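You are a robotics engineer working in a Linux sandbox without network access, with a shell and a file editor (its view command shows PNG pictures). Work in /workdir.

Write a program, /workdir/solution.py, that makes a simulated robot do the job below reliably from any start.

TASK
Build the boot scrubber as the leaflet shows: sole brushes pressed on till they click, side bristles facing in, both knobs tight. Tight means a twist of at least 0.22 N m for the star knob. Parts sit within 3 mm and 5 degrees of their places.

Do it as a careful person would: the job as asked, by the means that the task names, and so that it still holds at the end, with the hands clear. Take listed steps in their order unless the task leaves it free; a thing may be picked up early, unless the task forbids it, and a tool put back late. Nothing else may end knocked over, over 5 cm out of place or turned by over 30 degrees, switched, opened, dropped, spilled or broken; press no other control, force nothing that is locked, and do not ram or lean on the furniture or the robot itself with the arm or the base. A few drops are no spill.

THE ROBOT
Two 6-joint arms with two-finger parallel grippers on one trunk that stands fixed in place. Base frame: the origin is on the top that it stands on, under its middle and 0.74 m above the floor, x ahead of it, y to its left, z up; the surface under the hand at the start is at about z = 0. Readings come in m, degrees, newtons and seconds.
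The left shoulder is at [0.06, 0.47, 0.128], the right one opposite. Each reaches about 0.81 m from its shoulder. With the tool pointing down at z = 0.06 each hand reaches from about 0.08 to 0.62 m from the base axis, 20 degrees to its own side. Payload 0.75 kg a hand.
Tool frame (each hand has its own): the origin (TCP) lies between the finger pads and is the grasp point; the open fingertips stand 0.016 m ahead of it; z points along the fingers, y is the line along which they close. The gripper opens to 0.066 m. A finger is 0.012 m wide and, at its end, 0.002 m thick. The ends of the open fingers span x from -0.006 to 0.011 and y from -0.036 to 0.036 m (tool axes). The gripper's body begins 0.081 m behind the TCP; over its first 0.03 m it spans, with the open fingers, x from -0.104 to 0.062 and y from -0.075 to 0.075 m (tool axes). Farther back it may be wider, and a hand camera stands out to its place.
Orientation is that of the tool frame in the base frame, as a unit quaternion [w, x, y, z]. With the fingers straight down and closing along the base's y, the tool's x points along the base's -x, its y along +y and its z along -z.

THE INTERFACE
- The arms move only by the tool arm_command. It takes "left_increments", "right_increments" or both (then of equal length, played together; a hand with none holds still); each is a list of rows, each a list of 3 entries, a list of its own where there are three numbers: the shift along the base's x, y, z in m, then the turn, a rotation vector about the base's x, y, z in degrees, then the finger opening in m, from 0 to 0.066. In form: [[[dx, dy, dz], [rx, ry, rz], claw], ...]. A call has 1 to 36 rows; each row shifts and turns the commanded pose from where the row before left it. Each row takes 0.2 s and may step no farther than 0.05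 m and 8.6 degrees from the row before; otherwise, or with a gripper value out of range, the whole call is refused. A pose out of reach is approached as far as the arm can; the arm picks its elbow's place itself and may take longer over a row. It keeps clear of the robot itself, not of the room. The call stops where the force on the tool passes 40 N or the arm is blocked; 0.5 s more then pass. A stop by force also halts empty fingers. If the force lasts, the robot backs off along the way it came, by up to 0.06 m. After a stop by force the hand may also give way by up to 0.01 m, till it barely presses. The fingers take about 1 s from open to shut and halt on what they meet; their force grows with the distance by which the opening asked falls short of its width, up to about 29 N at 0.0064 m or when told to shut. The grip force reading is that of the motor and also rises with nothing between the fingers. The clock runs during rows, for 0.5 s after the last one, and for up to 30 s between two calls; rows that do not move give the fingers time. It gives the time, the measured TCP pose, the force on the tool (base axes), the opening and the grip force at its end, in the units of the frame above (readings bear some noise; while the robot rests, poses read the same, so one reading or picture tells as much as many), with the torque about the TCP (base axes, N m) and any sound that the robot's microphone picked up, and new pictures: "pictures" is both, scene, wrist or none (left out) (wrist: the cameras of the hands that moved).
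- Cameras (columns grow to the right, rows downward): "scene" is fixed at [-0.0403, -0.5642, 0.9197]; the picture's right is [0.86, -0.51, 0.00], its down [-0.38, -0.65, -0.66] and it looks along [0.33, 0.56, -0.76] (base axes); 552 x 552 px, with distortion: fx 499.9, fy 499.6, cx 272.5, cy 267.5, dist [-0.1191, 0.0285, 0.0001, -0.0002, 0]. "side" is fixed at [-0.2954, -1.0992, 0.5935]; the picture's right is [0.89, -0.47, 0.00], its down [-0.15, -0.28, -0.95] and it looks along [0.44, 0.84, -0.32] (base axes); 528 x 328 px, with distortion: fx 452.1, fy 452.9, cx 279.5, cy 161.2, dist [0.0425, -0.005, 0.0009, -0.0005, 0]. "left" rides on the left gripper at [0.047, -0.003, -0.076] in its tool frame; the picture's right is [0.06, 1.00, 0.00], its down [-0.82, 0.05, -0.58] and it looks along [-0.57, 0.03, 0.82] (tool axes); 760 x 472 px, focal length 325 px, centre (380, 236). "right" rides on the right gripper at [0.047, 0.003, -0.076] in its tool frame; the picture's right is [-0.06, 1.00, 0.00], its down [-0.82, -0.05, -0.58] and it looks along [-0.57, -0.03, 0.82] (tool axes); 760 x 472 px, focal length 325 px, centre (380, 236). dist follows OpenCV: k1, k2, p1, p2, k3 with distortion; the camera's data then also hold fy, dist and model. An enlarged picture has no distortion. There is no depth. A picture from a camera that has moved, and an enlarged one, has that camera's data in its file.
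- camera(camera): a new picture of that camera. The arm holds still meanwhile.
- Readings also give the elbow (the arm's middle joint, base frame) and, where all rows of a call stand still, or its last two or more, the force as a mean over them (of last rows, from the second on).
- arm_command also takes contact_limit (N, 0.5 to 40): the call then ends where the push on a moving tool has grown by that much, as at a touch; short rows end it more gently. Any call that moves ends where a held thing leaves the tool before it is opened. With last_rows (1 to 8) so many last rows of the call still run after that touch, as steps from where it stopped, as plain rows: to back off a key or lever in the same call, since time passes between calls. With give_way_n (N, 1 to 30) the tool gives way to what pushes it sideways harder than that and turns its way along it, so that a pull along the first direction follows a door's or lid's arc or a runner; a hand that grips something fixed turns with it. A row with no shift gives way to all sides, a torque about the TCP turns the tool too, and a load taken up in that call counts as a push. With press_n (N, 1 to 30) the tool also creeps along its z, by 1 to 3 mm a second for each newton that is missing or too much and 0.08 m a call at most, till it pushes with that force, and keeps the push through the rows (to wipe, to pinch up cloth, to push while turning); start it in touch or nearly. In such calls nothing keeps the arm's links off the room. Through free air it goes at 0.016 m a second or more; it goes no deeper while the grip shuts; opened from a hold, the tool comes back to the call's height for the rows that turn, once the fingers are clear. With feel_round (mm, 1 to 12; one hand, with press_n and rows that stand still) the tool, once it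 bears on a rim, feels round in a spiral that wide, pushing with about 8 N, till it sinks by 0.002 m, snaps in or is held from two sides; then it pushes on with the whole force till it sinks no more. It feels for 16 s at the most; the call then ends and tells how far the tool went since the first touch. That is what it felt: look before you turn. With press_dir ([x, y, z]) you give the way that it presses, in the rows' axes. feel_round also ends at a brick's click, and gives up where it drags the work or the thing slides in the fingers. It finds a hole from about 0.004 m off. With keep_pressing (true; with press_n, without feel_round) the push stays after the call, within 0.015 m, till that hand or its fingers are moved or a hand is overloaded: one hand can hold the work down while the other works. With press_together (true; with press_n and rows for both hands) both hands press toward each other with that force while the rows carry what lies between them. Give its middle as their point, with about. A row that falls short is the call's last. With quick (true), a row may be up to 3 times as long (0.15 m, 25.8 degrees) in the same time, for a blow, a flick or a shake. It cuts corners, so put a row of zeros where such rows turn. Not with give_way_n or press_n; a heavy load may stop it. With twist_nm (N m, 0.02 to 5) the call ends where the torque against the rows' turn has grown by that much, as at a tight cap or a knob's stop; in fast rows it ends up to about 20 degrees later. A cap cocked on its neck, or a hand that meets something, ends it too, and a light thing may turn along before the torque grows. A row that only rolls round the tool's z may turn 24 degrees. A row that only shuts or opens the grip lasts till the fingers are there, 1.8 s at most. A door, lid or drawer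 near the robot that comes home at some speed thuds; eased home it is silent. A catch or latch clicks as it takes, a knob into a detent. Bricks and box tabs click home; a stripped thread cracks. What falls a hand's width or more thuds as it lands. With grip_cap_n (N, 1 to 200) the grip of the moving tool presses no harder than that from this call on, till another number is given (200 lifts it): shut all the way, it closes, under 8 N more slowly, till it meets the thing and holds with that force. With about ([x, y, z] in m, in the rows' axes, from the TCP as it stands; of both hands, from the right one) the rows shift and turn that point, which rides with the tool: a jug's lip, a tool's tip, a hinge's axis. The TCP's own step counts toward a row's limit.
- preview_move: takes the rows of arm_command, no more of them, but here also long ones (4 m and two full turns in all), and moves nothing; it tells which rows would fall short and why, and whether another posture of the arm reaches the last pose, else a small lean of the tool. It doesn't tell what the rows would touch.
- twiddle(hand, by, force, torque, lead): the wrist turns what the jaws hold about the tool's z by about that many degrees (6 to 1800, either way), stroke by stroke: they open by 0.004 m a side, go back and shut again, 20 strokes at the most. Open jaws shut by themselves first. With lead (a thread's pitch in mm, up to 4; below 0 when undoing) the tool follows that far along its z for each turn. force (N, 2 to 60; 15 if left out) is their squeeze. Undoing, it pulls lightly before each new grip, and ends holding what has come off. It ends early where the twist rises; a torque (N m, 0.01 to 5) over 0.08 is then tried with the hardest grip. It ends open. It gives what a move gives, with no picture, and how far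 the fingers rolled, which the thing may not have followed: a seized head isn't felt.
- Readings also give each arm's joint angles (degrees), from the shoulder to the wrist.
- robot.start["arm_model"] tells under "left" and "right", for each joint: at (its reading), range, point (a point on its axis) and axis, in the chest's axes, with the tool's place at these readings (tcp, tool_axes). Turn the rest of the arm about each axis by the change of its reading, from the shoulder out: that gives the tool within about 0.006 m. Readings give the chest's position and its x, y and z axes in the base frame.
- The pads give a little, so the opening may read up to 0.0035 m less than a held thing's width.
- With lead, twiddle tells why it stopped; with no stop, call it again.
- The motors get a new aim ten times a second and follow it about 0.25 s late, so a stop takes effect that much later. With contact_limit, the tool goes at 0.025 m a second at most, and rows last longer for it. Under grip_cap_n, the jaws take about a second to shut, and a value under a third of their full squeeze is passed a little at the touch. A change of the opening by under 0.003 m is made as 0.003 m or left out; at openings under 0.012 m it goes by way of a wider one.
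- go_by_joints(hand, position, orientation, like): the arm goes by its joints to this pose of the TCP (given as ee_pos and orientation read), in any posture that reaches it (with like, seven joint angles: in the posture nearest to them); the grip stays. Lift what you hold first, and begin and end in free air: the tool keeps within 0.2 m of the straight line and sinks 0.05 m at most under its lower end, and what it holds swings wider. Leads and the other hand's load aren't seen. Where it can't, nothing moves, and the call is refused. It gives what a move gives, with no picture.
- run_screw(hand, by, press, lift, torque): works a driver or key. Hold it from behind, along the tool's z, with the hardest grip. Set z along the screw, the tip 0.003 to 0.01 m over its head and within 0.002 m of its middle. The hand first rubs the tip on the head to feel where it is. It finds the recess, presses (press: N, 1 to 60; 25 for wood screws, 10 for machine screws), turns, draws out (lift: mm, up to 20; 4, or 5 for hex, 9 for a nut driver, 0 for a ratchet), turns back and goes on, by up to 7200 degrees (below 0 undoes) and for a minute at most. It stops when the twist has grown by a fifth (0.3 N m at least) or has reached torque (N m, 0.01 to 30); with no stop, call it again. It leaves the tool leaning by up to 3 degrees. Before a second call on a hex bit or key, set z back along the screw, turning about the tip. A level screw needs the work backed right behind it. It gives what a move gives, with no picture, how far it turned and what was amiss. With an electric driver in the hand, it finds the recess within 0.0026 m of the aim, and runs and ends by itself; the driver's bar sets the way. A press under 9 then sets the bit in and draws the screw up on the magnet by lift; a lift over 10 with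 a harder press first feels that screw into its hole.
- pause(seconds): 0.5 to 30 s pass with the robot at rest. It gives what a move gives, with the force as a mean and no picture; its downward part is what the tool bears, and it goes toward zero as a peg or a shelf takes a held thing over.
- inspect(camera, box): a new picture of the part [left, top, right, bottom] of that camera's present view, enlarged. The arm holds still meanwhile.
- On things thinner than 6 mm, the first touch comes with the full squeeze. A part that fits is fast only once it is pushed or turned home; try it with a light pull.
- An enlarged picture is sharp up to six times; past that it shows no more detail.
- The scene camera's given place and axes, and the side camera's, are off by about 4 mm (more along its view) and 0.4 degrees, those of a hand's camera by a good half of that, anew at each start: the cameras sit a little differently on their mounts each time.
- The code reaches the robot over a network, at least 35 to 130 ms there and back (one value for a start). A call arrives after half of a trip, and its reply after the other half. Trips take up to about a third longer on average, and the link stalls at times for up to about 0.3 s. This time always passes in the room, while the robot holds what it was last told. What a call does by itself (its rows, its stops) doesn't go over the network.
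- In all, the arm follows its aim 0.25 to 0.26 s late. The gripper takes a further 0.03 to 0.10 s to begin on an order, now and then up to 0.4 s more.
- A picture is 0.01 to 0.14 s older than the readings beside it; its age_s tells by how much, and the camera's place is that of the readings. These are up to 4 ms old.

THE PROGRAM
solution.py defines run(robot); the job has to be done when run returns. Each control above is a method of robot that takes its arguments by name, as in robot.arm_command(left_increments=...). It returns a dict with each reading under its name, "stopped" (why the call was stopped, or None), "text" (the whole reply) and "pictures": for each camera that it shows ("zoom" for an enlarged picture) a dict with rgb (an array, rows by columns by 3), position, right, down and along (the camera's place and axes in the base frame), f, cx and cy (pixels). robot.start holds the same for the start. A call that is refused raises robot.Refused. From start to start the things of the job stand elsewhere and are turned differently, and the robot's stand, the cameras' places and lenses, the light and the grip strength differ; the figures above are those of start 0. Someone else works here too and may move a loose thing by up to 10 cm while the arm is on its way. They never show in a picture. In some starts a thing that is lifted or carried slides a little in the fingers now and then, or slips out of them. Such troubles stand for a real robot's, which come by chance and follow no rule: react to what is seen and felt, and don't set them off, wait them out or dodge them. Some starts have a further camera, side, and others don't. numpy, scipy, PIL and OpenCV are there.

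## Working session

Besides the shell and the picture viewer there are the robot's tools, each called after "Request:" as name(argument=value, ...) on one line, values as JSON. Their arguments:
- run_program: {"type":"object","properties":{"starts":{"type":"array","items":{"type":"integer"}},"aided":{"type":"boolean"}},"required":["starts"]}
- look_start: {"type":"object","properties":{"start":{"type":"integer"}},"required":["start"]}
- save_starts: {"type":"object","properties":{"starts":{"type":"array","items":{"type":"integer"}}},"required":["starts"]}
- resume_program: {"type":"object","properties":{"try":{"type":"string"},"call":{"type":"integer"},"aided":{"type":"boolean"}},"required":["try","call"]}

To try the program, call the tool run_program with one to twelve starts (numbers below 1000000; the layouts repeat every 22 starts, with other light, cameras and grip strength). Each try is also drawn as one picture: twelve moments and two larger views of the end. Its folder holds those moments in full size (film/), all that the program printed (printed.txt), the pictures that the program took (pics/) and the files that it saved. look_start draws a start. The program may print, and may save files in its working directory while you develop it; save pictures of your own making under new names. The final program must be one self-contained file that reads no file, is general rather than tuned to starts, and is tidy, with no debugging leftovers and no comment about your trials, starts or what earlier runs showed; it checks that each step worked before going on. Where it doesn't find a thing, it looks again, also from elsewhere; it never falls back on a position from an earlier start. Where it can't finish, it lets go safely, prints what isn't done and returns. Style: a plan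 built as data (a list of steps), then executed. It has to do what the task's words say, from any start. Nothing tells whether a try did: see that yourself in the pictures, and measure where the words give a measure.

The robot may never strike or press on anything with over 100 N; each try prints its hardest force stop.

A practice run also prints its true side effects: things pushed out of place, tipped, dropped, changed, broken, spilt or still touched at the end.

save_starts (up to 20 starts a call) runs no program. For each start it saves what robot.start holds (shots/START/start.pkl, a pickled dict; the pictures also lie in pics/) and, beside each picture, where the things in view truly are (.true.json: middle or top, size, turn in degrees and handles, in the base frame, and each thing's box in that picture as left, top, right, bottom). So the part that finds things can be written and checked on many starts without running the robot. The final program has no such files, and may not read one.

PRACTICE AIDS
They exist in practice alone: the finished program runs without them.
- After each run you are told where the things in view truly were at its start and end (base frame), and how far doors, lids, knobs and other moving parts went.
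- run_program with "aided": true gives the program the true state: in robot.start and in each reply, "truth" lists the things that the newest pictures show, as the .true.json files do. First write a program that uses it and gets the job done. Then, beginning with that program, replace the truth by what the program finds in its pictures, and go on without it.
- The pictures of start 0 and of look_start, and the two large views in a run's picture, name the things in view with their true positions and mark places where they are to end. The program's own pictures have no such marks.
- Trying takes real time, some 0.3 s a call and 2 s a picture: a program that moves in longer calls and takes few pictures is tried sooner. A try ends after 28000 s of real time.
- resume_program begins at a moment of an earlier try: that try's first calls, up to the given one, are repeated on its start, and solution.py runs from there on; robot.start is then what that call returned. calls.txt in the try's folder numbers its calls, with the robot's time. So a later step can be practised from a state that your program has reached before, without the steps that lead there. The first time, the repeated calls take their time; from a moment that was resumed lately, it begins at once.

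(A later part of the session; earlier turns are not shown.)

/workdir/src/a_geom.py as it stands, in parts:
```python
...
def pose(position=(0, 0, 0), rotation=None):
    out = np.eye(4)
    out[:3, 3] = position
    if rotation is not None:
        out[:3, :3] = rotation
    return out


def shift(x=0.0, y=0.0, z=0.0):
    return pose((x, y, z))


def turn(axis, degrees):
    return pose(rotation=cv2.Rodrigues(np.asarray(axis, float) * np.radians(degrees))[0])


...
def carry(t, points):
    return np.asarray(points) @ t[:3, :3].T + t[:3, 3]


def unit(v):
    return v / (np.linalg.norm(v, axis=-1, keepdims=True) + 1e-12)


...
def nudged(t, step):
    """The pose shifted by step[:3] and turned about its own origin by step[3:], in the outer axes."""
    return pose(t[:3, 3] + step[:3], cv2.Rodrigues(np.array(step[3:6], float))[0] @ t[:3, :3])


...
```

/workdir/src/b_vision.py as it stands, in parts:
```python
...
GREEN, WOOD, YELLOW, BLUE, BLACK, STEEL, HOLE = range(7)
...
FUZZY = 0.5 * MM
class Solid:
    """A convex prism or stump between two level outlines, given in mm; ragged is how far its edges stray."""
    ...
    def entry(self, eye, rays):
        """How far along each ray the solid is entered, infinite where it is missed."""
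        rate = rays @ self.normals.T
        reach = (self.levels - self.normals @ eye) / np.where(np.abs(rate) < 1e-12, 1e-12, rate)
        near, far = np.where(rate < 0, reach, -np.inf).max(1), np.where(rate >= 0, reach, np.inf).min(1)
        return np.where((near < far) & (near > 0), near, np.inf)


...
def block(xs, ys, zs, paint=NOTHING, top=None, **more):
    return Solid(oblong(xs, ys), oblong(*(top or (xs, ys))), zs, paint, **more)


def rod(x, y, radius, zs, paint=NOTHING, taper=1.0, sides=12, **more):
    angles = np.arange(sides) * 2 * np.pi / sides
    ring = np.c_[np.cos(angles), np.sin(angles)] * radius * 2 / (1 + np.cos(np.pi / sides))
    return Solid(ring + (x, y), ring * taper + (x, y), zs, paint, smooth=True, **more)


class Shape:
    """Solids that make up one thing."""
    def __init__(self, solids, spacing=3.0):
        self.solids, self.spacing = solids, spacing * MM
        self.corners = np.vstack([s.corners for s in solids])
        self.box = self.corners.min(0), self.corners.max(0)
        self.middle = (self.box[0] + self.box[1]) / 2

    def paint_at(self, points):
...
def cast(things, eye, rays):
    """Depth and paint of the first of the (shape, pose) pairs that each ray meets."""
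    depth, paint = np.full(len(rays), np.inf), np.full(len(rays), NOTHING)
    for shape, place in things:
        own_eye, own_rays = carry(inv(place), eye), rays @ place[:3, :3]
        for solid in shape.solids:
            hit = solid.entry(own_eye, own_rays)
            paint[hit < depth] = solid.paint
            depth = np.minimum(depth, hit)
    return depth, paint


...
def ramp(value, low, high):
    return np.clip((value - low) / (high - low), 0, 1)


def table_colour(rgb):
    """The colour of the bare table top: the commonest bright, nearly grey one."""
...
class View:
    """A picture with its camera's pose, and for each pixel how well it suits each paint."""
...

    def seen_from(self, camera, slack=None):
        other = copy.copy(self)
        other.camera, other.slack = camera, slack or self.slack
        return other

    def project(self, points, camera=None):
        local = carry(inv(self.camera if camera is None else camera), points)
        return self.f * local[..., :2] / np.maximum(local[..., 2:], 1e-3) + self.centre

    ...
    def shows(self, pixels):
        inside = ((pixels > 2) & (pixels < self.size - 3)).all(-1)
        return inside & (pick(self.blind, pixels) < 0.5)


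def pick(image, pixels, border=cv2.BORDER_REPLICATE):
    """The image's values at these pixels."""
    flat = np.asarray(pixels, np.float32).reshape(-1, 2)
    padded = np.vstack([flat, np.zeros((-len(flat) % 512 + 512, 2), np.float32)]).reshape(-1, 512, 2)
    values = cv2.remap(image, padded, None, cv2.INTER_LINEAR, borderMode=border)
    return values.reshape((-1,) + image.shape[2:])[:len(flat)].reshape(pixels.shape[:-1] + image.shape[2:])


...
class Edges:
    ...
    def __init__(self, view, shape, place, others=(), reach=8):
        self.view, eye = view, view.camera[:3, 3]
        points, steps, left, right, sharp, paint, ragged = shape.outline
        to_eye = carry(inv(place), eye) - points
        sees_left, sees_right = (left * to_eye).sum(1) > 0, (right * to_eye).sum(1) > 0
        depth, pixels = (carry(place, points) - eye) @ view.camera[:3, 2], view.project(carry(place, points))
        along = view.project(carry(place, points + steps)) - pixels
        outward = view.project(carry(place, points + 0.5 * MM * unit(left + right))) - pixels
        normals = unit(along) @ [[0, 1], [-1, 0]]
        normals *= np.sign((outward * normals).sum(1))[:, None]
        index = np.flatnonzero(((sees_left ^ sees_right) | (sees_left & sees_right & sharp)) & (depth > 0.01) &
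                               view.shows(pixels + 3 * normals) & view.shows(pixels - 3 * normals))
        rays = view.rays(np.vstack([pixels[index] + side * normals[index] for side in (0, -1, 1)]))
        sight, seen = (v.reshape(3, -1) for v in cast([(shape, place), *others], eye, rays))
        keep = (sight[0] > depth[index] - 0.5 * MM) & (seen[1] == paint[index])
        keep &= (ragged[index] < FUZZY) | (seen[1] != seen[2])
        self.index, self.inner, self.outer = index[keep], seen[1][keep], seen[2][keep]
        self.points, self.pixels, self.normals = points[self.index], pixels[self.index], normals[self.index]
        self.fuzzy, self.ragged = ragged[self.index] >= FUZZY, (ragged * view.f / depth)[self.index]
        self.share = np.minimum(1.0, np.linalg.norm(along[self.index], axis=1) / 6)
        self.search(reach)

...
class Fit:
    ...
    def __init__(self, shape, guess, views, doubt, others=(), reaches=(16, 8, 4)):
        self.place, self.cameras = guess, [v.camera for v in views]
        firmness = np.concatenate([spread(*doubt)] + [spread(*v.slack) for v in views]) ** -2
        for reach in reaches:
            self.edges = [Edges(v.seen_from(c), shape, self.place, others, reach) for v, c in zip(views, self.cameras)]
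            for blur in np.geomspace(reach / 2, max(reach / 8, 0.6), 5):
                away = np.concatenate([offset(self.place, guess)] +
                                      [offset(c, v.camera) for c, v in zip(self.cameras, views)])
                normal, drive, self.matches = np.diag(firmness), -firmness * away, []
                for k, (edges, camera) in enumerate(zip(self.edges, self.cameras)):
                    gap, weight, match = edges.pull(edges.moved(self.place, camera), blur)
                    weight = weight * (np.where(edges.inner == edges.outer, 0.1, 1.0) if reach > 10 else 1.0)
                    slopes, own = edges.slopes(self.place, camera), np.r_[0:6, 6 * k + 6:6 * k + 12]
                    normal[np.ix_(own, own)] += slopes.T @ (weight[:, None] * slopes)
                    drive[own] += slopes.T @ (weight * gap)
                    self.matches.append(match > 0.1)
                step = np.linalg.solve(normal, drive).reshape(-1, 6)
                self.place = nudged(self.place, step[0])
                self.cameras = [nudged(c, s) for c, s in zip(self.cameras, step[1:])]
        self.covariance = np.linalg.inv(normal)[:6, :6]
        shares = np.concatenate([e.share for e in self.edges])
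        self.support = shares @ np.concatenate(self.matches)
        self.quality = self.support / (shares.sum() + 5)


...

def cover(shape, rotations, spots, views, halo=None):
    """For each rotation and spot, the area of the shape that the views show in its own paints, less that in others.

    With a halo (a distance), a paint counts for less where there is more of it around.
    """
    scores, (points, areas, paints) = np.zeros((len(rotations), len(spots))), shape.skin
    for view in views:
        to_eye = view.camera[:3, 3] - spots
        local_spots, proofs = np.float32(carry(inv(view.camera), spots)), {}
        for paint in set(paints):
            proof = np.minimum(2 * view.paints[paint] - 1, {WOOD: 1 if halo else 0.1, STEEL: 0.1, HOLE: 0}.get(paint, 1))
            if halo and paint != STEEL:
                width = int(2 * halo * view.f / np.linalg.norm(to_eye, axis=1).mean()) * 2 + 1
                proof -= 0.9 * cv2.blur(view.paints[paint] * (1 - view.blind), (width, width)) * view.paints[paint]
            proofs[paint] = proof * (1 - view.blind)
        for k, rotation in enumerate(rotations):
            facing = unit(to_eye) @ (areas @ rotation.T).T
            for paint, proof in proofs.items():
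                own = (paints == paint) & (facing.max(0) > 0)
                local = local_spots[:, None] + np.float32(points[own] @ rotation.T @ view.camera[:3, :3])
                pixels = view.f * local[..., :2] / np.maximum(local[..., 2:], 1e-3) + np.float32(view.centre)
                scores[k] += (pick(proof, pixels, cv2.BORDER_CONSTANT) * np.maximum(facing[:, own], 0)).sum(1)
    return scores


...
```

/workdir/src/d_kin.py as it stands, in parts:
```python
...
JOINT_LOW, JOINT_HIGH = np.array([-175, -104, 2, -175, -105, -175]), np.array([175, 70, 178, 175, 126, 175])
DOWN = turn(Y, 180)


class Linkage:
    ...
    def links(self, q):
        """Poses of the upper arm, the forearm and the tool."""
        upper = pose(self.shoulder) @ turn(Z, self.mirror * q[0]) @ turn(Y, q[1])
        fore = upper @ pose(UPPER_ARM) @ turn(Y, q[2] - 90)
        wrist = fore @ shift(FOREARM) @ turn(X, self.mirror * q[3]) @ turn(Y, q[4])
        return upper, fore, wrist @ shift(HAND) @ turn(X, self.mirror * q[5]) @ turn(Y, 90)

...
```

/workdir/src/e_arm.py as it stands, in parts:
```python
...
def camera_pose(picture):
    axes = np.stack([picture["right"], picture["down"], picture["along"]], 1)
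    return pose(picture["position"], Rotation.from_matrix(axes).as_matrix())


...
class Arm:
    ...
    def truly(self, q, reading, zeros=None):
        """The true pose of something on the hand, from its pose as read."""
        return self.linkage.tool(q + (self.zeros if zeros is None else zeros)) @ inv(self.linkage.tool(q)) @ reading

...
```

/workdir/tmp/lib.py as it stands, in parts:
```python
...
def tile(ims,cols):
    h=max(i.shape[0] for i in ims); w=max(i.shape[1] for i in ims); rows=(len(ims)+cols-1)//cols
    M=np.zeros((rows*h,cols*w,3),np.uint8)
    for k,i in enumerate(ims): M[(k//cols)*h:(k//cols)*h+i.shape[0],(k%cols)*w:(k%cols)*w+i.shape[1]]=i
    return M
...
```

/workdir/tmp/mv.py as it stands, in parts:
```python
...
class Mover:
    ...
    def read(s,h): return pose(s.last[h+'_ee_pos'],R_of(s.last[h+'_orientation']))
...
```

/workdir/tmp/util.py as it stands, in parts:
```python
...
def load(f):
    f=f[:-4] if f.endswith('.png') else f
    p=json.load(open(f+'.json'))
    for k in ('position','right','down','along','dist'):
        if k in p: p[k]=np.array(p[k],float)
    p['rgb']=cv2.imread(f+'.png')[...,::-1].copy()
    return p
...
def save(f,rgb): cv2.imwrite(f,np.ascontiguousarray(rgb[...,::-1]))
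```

View /workdir/tmp/m1.png

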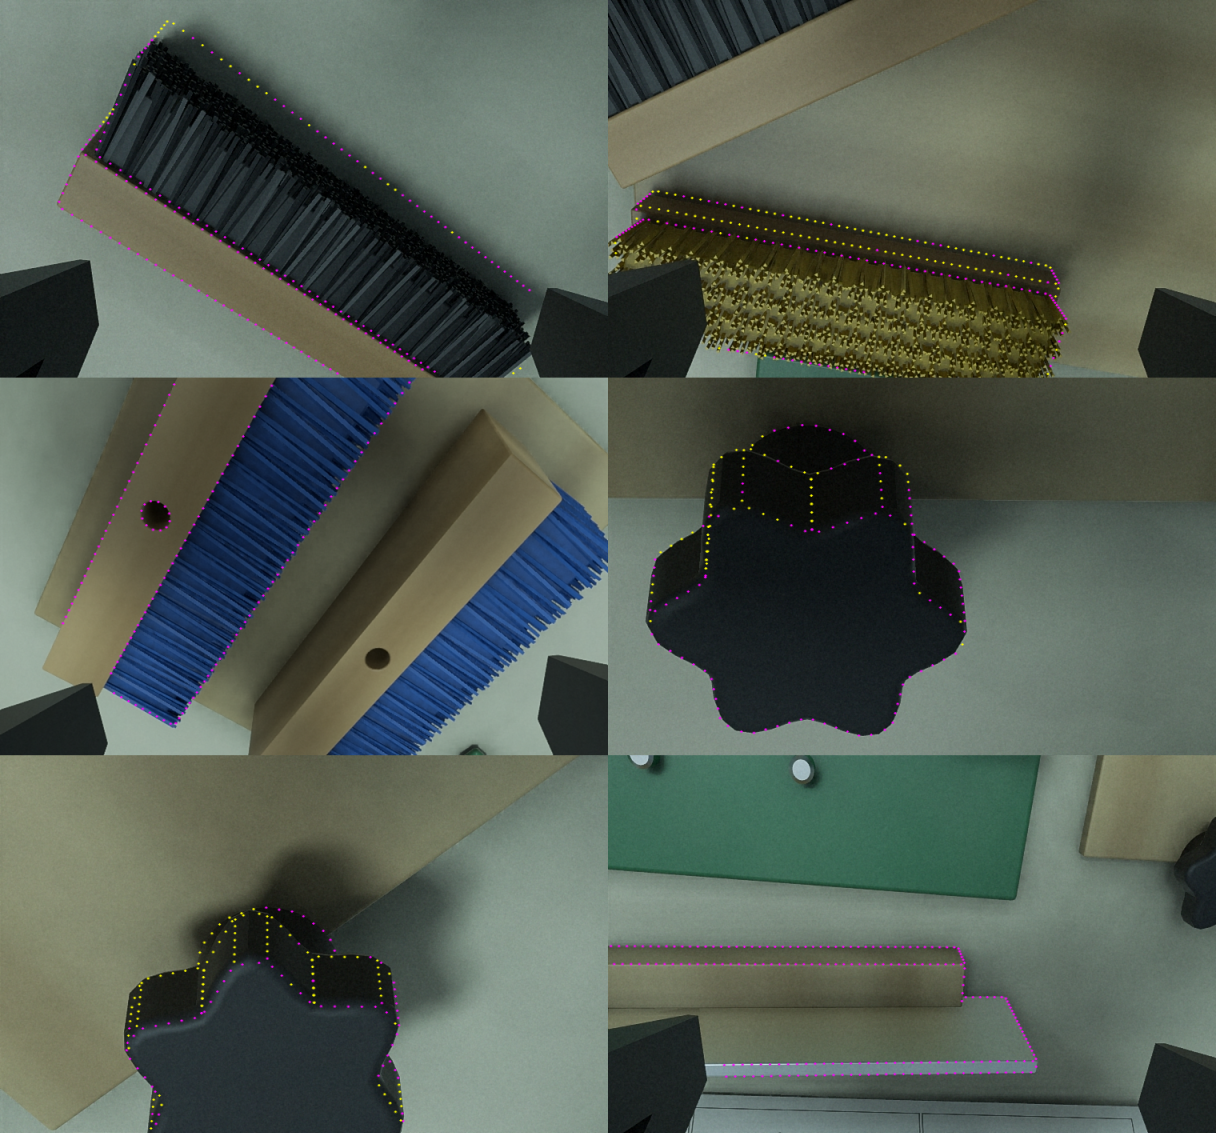

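```bash
cd /workdir; python3 - <<'E'
s=open('src/b_vision.py').read()
s=s.replace("self.fuzzy, self.ragged = ragged[self.index] >= FUZZY, (ragged * view.f / depth)[self.index]",
"self.fuzzy = (ragged[self.index] >= FUZZY) & (self.inner != BLACK)\n        self.ragged = (ragged * view.f / depth)[self.index]")
s=s.replace('''    def seen_from(self, camera, slack=None):''','''    def without(self, things, margin=4):
        """The same view, blind where these things are."""
        other, step = copy.copy(self), 4
        columns, rows = (np.arange(step / 2 - 0.5, size, step) for size in self.size)
        rays = self.rays(np.stack(np.meshgrid(columns, rows), -1)).reshape(-1, 3)
        hit = np.isfinite(cast(things, self.camera[:3, 3], rays)[0]).reshape(len(rows), -1)
        hit = cv2.resize(np.float32(hit), tuple(self.size.tolist()), interpolation=cv2.INTER_NEAREST)
        other.blind = np.maximum(self.blind, cv2.dilate(hit, np.ones((2 * margin + 1,) * 2)))
        return other

    def seen_from(self, camera, slack=None):''')
s=s.replace('''        for solid in shape.solids:
            hit = solid.entry(own_eye, own_rays)
            paint[hit < depth] = solid.paint
            depth = np.minimum(depth, hit)
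''','''        near = np.flatnonzero(np.linalg.norm(np.cross(unit(own_rays), shape.middle - own_eye), axis=1) < shape.radius)
        for solid in shape.solids if len(near) else ():
            hit = solid.entry(own_eye, own_rays[near])
            paint[near[hit < depth[near]]] = solid.paint
            depth[near] = np.minimum(depth[near], hit)
''')
s=s.replace("        self.middle = (self.box[0] + self.box[1]) / 2\n","        self.middle, self.radius = (self.box[0] + self.box[1]) / 2, np.linalg.norm(self.box[1] - self.box[0]) / 2 + MM\n")
s=s.replace("self.matches.append(match > 0.1)","self.matches.append(ramp(match, 0.03, 0.4))")
s=s.replace('''        shares = np.concatenate([e.share for e in self.edges])
''','''        shares = np.concatenate([e.share * (e.inner != e.outer) for e in self.edges])
''')
a=s.index('def cover(')
s=s[:a]+'''def cover(shape, poses, spots, views, halo=None):
    """For each pose shifted by each spot, the area that the views show in the shape's own paints, less that in others.

    With a halo (a distance), a paint counts for less where there is more of it around.
    """
    scores, (points, areas, paints) = np.zeros((len(poses), len(spots))), shape.skin
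    for view in views:
        to_eye = view.camera[:3, 3] - spots - poses[0][:3, 3]
        local_spots, proofs = np.float32(carry(inv(view.camera), spots)), {}
        for paint in set(paints):
            proof = np.minimum(2 * view.paints[paint] - 1, {WOOD: 1 if halo else 0.1, STEEL: 0.1, HOLE: 0}.get(paint, 1))
            if halo and paint != STEEL:
                width = int(2 * halo * view.f / np.linalg.norm(to_eye, axis=1).mean()) * 2 + 1
                proof -= 0.9 * cv2.blur(view.paints[paint] * (1 - view.blind), (width, width)) * view.paints[paint]
            proofs[paint] = proof * (1 - view.blind)
        for k, place in enumerate(poses):
            facing = unit(to_eye) @ (areas @ place[:3, :3].T).T
            for paint, proof in proofs.items():
                own = (paints == paint) & (facing.max(0) > 0)
                local = local_spots[:, None] + np.float32(carry(place, points[own]) @ view.camera[:3, :3])
                pixels = view.f * local[..., :2] / np.maximum(local[..., 2:], 1e-3) + np.float32(view.centre)
                scores[k] += (pick(proof, pixels, cv2.BORDER_CONSTANT) * np.maximum(facing[:, own], 0)).sum(1)
    return scores


def grid(xs, ys, step):
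    x, y = np.meshgrid(*(np.arange(low, high + step / 2, step) for low, high in (xs, ys)))
    return np.c_[x.ravel(), y.ravel(), np.zeros(x.size)]


def sharpen(shape, place, views, step, halo=None):
    """The pose nearby, on the same level, that covers the shape's paints best."""
    for size, degrees in ((step / 2, 4.0), (step / 5, 1.5)):
        poses = [nudged(place, np.radians([0, 0, 0, 0, 0, k * degrees])) for k in range(-2, 3)]
        spots = grid((-2 * size, 2 * size), (-2 * size, 2 * size), size)
        scores = cover(shape, poses, spots, views, halo) * (1 - 0.002 * np.linalg.norm(spots, axis=1) / size)
        k, i = np.unravel_index(scores.argmax(), scores.shape)
        place = pose(spots[i]) @ poses[k]
    return place


def agreement(shape, place, views, paint, others=()):
    """Of the shape's area in this paint: the share that the views bear out, and the share that they can see."""
    points, areas, paints = shape.skin
    points, areas = carry(place, points[paints == paint]), areas[paints == paint] @ place[:3, :3].T
    right = seen = whole = 0.0
    for view in views:
        eye, pixels = view.camera[:3, 3], view.project(points)
        facing = np.maximum((areas * unit(eye - points)).sum(1), 0) * (cast([(shape, place)], eye, points - eye)[0] > 0.995)
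        shown = facing * view.shows(pixels) * (cast(others, eye, points - eye)[0] > 1)
        right, seen, whole = right + shown @ pick(view.paints[paint], pixels), seen + shown.sum(), max(whole, facing.sum())
    return right / (seen + 1e-9), seen / (whole + 1e-9)
'''
open('src/b_vision.py','w').write(s)
E
cat > src/c_parts.py <<'E'


# ---------------------------------------------------------------- the kit, in mm

PLATE_TOP, PIN_TOP, POST_TOP, PEDESTAL_TOP, STUD_TOP = 7.0, 19.0, 41.5, 58.0, 122.0
ROW_Y, PIN_GAP, STUD_X, SLOT_Y = 18.0, 50.0, 100.0, -88.0
SOLE_TOP, SIDE_HALF, KNOB_TOP, BAR_TOP, BOARD_TOP = 45.0, 25.0, 29.0, 60.0, 8.0
DOWN = turn(Y, 180)


def at(x=0.0, y=0.0, z=0.0):
    return shift(x * MM, y * MM, z * MM)


def frame_shape():
    solids = [block((-129.7, 129.7), (-104.8, 104.8), (1.5, PLATE_TOP), GREEN)]
    for s in (-1, 1):
        solids += [block((s * 89.7, s * 111.4), (ROW_Y - 29.7, ROW_Y + 29.7), (PLATE_TOP, PEDESTAL_TOP), GREEN),
                   block((s * 111.4, s * 116.3), (ROW_Y - 29.7, ROW_Y + 29.7), (PLATE_TOP, 75.7), GREEN),
                   block((s * 80.3, s * 97.7), (SLOT_Y - 8.8, SLOT_Y - 3.15), (PLATE_TOP, POST_TOP), GREEN),
                   block((s * 80.3, s * 97.7), (SLOT_Y + 3.15, SLOT_Y + 8.8), (PLATE_TOP, POST_TOP), GREEN),
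                   block((s * 91.2, s * 97.7), (SLOT_Y - 3.15, SLOT_Y + 3.15), (PLATE_TOP, POST_TOP), GREEN),
                   rod(s * STUD_X, ROW_Y, 4, (PEDESTAL_TOP, 120.5), STEEL),
                   rod(s * STUD_X, ROW_Y, 4, (120.5, STUD_TOP), STEEL, taper=0.7)]
        solids += [rod(x, ROW_Y + s * PIN_GAP, 3.6, (PIN_TOP - 2, PIN_TOP), STEEL, taper=0.7, ragged=0.4)
                   for x in (-PIN_GAP, 0, PIN_GAP)]
    return Shape(solids)


def sole_shape(paint):
    """The back lies on z = 0, the bristles point up, y runs along it."""
    return Shape([block((-17, 17), (-75, 75), (0, 18), WOOD),
                  block((-13.5, 13.5), (-71.5, 71.5), (18, SOLE_TOP), paint, top=((-15.7, 15.7), (-72.5, 72.5)), ragged=0.8)])


def side_shape():
    """The hole runs along z, the bristles point along x."""
    return Shape([block((-11, 11), (-75, 75), (-SIDE_HALF, SIDE_HALF), WOOD),
                  block((11, 42), (-72.3, 72.3), (-21.7, 21.7), BLUE, ragged=0.8),
                  rod(0, 0, 4.5, (-SIDE_HALF - 0.3, SIDE_HALF + 0.3), HOLE)])


def knob_shape():
    """The hub stands on z = 0, a lobe points along x."""
    lobe = np.array([(12.8, -7.4), (19.7, -2.1), (19.7, 2.1), (12.8, 7.4)])
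    lobes = [lobe @ turn(Z, 60 * k)[:2, :2].T for k in range(6)]
    return Shape([rod(0, 0, 10.5, (0, 17), BLACK)] + [Solid(outline, outline, (17, KNOB_TOP - 0.5), BLACK)
                                                      for outline in [[lobe[0] for lobe in lobes], *lobes]], 1.5)


def grip(centre, closing, approach, depth):
    """The tool's pose with its pads on either side of a point, its fingertips that far past the point."""
    y, z = np.array(closing, float), np.array(approach, float)
    return pose(np.array(centre) * MM, np.c_[np.cross(y, z), y, z]) @ at(z=depth - 16)


def grips_across(centre, closing, approach, width, depth, offsets, pitches, cost=0.0):
    """Grips along a long thing, both ways round; each is (tool pose, width, cost)."""
    along = np.cross(closing, approach)
    return [(grip(centre + along * aside, np.multiply(closing, flip), turn(closing, pitch)[:3, :3] @ approach, depth),
             width * MM, cost + abs(aside) / 20 + abs(pitch) / 15)
            for aside in offsets for pitch in pitches for flip in (1, -1)]


def knob_grips():
    """Across two valleys from above; across the star or the hub at a slant."""
    ways = [turn(Z, 30 * k)[:3, 0] for k in range(12)]
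    fitting = [(grip((0, 0, 23), way, -Z, 9), 36 * MM, 0.0) for way in ways[1::2]]
    slanting = [(grip((0, 0, height), way, turn(way, pitch)[:3, :3] @ -Z, depth), width * MM, cost)
                for k, way in enumerate(ways) for pitch in (-135, -125, -50, -40, -30, 30, 40, 50, 125, 135)
                for height, depth, width, cost in ((23, 7, 36 if k % 2 else 40, 0.5 if k % 2 else 1), (6, 4, 21, 2))]
    return fitting, slanting


class Kind:
    """What a sort of thing looks like, how it can lie, and how it can be held.

    rests: the ways it lies by itself, each with the turn about the upright after which it looks the same.
    twins: the turns that leave it as it is.
    fitting: the grips that suit fitting it; turning: other grips.
    stages: the ways to set it down that lead on to fitting it, the best first.
    """

    def __init__(self, name, shape, paint, key, rests, twins=(), fitting=(), turning=(), stages=(), halo=0.025):
        self.name, self.shape, self.paint, self.halo = name, shape, paint, halo
        self.key = np.array(key) * MM
        self.rests = [(self.lying(rotation), period) for rotation, period in rests]
        self.twins, self.fitting, self.turning = [np.eye(4), *twins], list(fitting), list(turning)
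        self.stages = [[self.lying(rotation) for rotation in stage] for stage in stages]

    def lying(self, rotation):
        """The pose in which it rests on z = 0 with its key point over the origin."""
        x, y, _ = carry(rotation, self.key)
        return shift(-x, -y, -carry(rotation, self.shape.corners)[:, 2].min()) @ rotation


def sole_kind(name, paint):
    offsets, pitches = (0, -12, 12, -24, 24, -36, 36), (0, -12, 12, -24, 24)
    turning = [g for s in (-1, 1) for g in grips_across((s * 9, 0, 22.5), Z, -s * X, 45, 7, offsets[:5], pitches)]
    return Kind(name, sole_shape(paint), paint, (0, 0, 32), [(np.eye(4), 180), (turn(Y, 92), 360)], [turn(Z, 180)],
                grips_across((0, 0, SOLE_TOP - 10), X, -Z, 32, 10, offsets, pitches), turning,
                [[np.eye(4)], [turn(Y, 30), turn(Y, -30)]])


FRAME = Kind("frame", frame_shape(), GREEN, (0, 0, 0), [(np.eye(4), 360)], halo=None)
YELLOW_SOLE, BLACK_SOLE = sole_kind("yellow sole brush", YELLOW), sole_kind("black sole brush", BLACK)
SIDE_BRUSH = Kind(
    "side brush", side_shape(), BLUE, (27, 0, 0), [(np.eye(4), 360), (turn(Y, -90), 180)], [turn(X, 180)],
    [g for s in (-1, 1) for g in grips_across((16, 0, s * 13), X, -s * Z, 54, 11, (0, -15, 15), (0, -12, 12, -24, 24, -34, 34))],
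    grips_across((0, 0, 0), Z, -X, 50, -16, (0, -15, 15), (0, -15, 15)), [[np.eye(4), turn(X, 180)]])
KNOB = Kind("star knob", knob_shape(), BLACK, (0, 0, 20),
            [(np.eye(4), 60), (turn(X, 180), 60), (turn(X, 66), 360)],
            [turn(Z, 60 * k) for k in range(1, 6)], *knob_grips(),
            [[np.eye(4)], [turn(X, 90) @ turn(Z, 30 * k) for k in range(12)]])
BAR = Kind("mud bar", Shape([block((-90, 90), (-2.3, 2.3), (0, BAR_TOP), STEEL)]), STEEL, (0, 0, 30),
           [(turn(X, 90), 180)], [turn(Z, 180)], grips_across((0, 0, BAR_TOP - 14), Y, -Z, 5, 14, (0, -15, 15), (0, -12, 12)))
HOLDER = Kind("bar holder", Shape([block((-70, 70), (s * 2.8, s * 18), (0, 22), WOOD) for s in (-1, 1)]), WOOD, (0, 10, 22),
              [(np.eye(4), 360)])
HELD_BAR = Kind("mud bar in its holder", Shape(HOLDER.shape.solids + [block((-90, 90), (-2.3, 2.3), (8, 8 + BAR_TOP), STEEL)]),
                WOOD, (0, 10, 22), [(np.eye(4), 360)])
BOARD = Kind("board", Shape([block((-85, 85), (-120, 120), (0, BOARD_TOP), WOOD)]), WOOD, (0, 0, 0), [(np.eye(4), 180)], halo=0.2)
E
python3 - <<'E'
s=open('/workdir/src/d_kin.py').read().replace("DOWN = turn(Y, 180)\n","")
s+='''

# ---------------------------------------------------------------- the robot's body and the room, in mm

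BASE = Shape([rod(0, 0, 105, (-128, -95)), rod(0, 0, 80, (-95, -40)), rod(0, 0, 62, (-40, 35))])
UPPER_LINK = Shape([block((-25, 25), (-32, 32), (0, 325)), block((25, 85), (-45, 45), (272, 325))], 8)
FORE_LINK = Shape([block((-20, 70), (-45, 45), (-25, 25)), block((70, 200), (-28, 28), (-25, 25)),
                   block((200, 325), (-36, 36), (-30, 30))], 8)
PALM = Shape([block((-25, 23), (-76, 76), (-96, -72)), block((-40, 20), (-32, 32), (-200, -84)),
              block((23, 62), (-11, 11), (-92, -70)),
              block((-116, -40), (-24, 24), (-134, -115)), block((-116, -55), (-24, 24), (-115, -96), top=((-110, -98), (-24, 24)))])
FINGER = Shape([block((-22, 22), (6, 28), (-72, -45), top=((-27, 28), (4, 27))),
                block((-27, 28), (4, 27), (-45, -25), top=((-19, 22), (3, 20))),
                block((-19, 22), (3, 20), (-25, 0), top=((-7, 12), (0.5, 8))),
                block((-7, 12), (0.5, 8), (0, 16), top=((-4, 8), (0, 2.5)))], 2)
MIRROR = np.diag([1.0, -1.0, 1.0, 1.0])


def hand(tool, opening):
    return [(PALM, tool), (FINGER, tool @ shift(y=opening / 2)), (FINGER, tool @ MIRROR @ shift(y=opening / 2))]


KEEP_OUT = Shape([
    block((-400, 900), (586, 700), (-10, 900)),  # the wall
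    block((528, 760), (-108, 328), (-10, 275), top=((705, 760), (-108, 328))),  # the leaflet's stand
    rod(0, 0, 55, (-10, 120)), block((-150, 35), (-35, 35), (120, 900)),  # the camera's pole
    block((180, 760), (-900, -280), (-10, 100)), block((440, 760), (-900, -285), (100, 290)),  # the next workplace
])
WORK_AREA = (0.08, 0.68), (-0.29, 0.575)
'''
open('/workdir/src/d_kin.py','w').write(s)
E
cat > tmp/t13.py <<'E'
from mv import *
import time
class Fake: pass
s,log=pickle.load(open('/workdir/runs/006_start3/log.pkl','rb')); r=Fake(); r.start=s
L,R=Arm(r,'left'),Arm(r,'right'); L.zeros[:]=[0,0,0,1.3,.2,-.4]; L.mount=at(1.65,-.4,1.4)
def body(a):
    u,f,t=a.linkage.links(a.joints); return [(BASE,pose(a.linkage.shoulder)),(UPPER_LINK,u),(FORE_LINK,f)]+hand(a.tool,a.opening)
ims=[]
for cam in ('scene','left','side'):
    p=s['pictures'][cam]
    if cam!='left':
        K=np.array([[p['f'],0,p['cx']-.5],[0,p['f'],p['cy']-.5],[0,0,1]]); j=json.load(open(f'/workdir/shots/3/pics/000_{cam}.json')); p={**p,'rgb':cv2.undistort(p['rgb'],K,np.array(j['dist']))}
    c=camera_pose(p) if cam!='left' else L.truly(L.q,camera_pose(p))@L.mount
    v=View(p,c,table_colour(p['rgb'])); t0=time.time(); w=v.without(body(L)+body(R),1); k=v.without([(KEEP_OUT,np.eye(4))],0); print(time.time()-t0)
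    im=v.rgb.copy(); im[cv2.morphologyEx(w.blind,cv2.MORPH_GRADIENT,np.ones((2,2)))>0]=(255,0,0); im[cv2.morphologyEx(k.blind,cv2.MORPH_GRADIENT,np.ones((2,2)))>0]=(255,255,0); ims.append(im)
save('m1.png',tile(ims[:2],2)); print(len(PALM.probes),len(FINGER.probes),len(UPPER_LINK.probes),len(FORE_LINK.probes),len(KNOB.shape.probes),len(BLACK_SOLE.shape.probes))
E
cd tmp; python3 t13.py
```

```text
0.0340878963470459
0.0683140754699707
0.022768259048461914
1304 514 256 284 660 570
```

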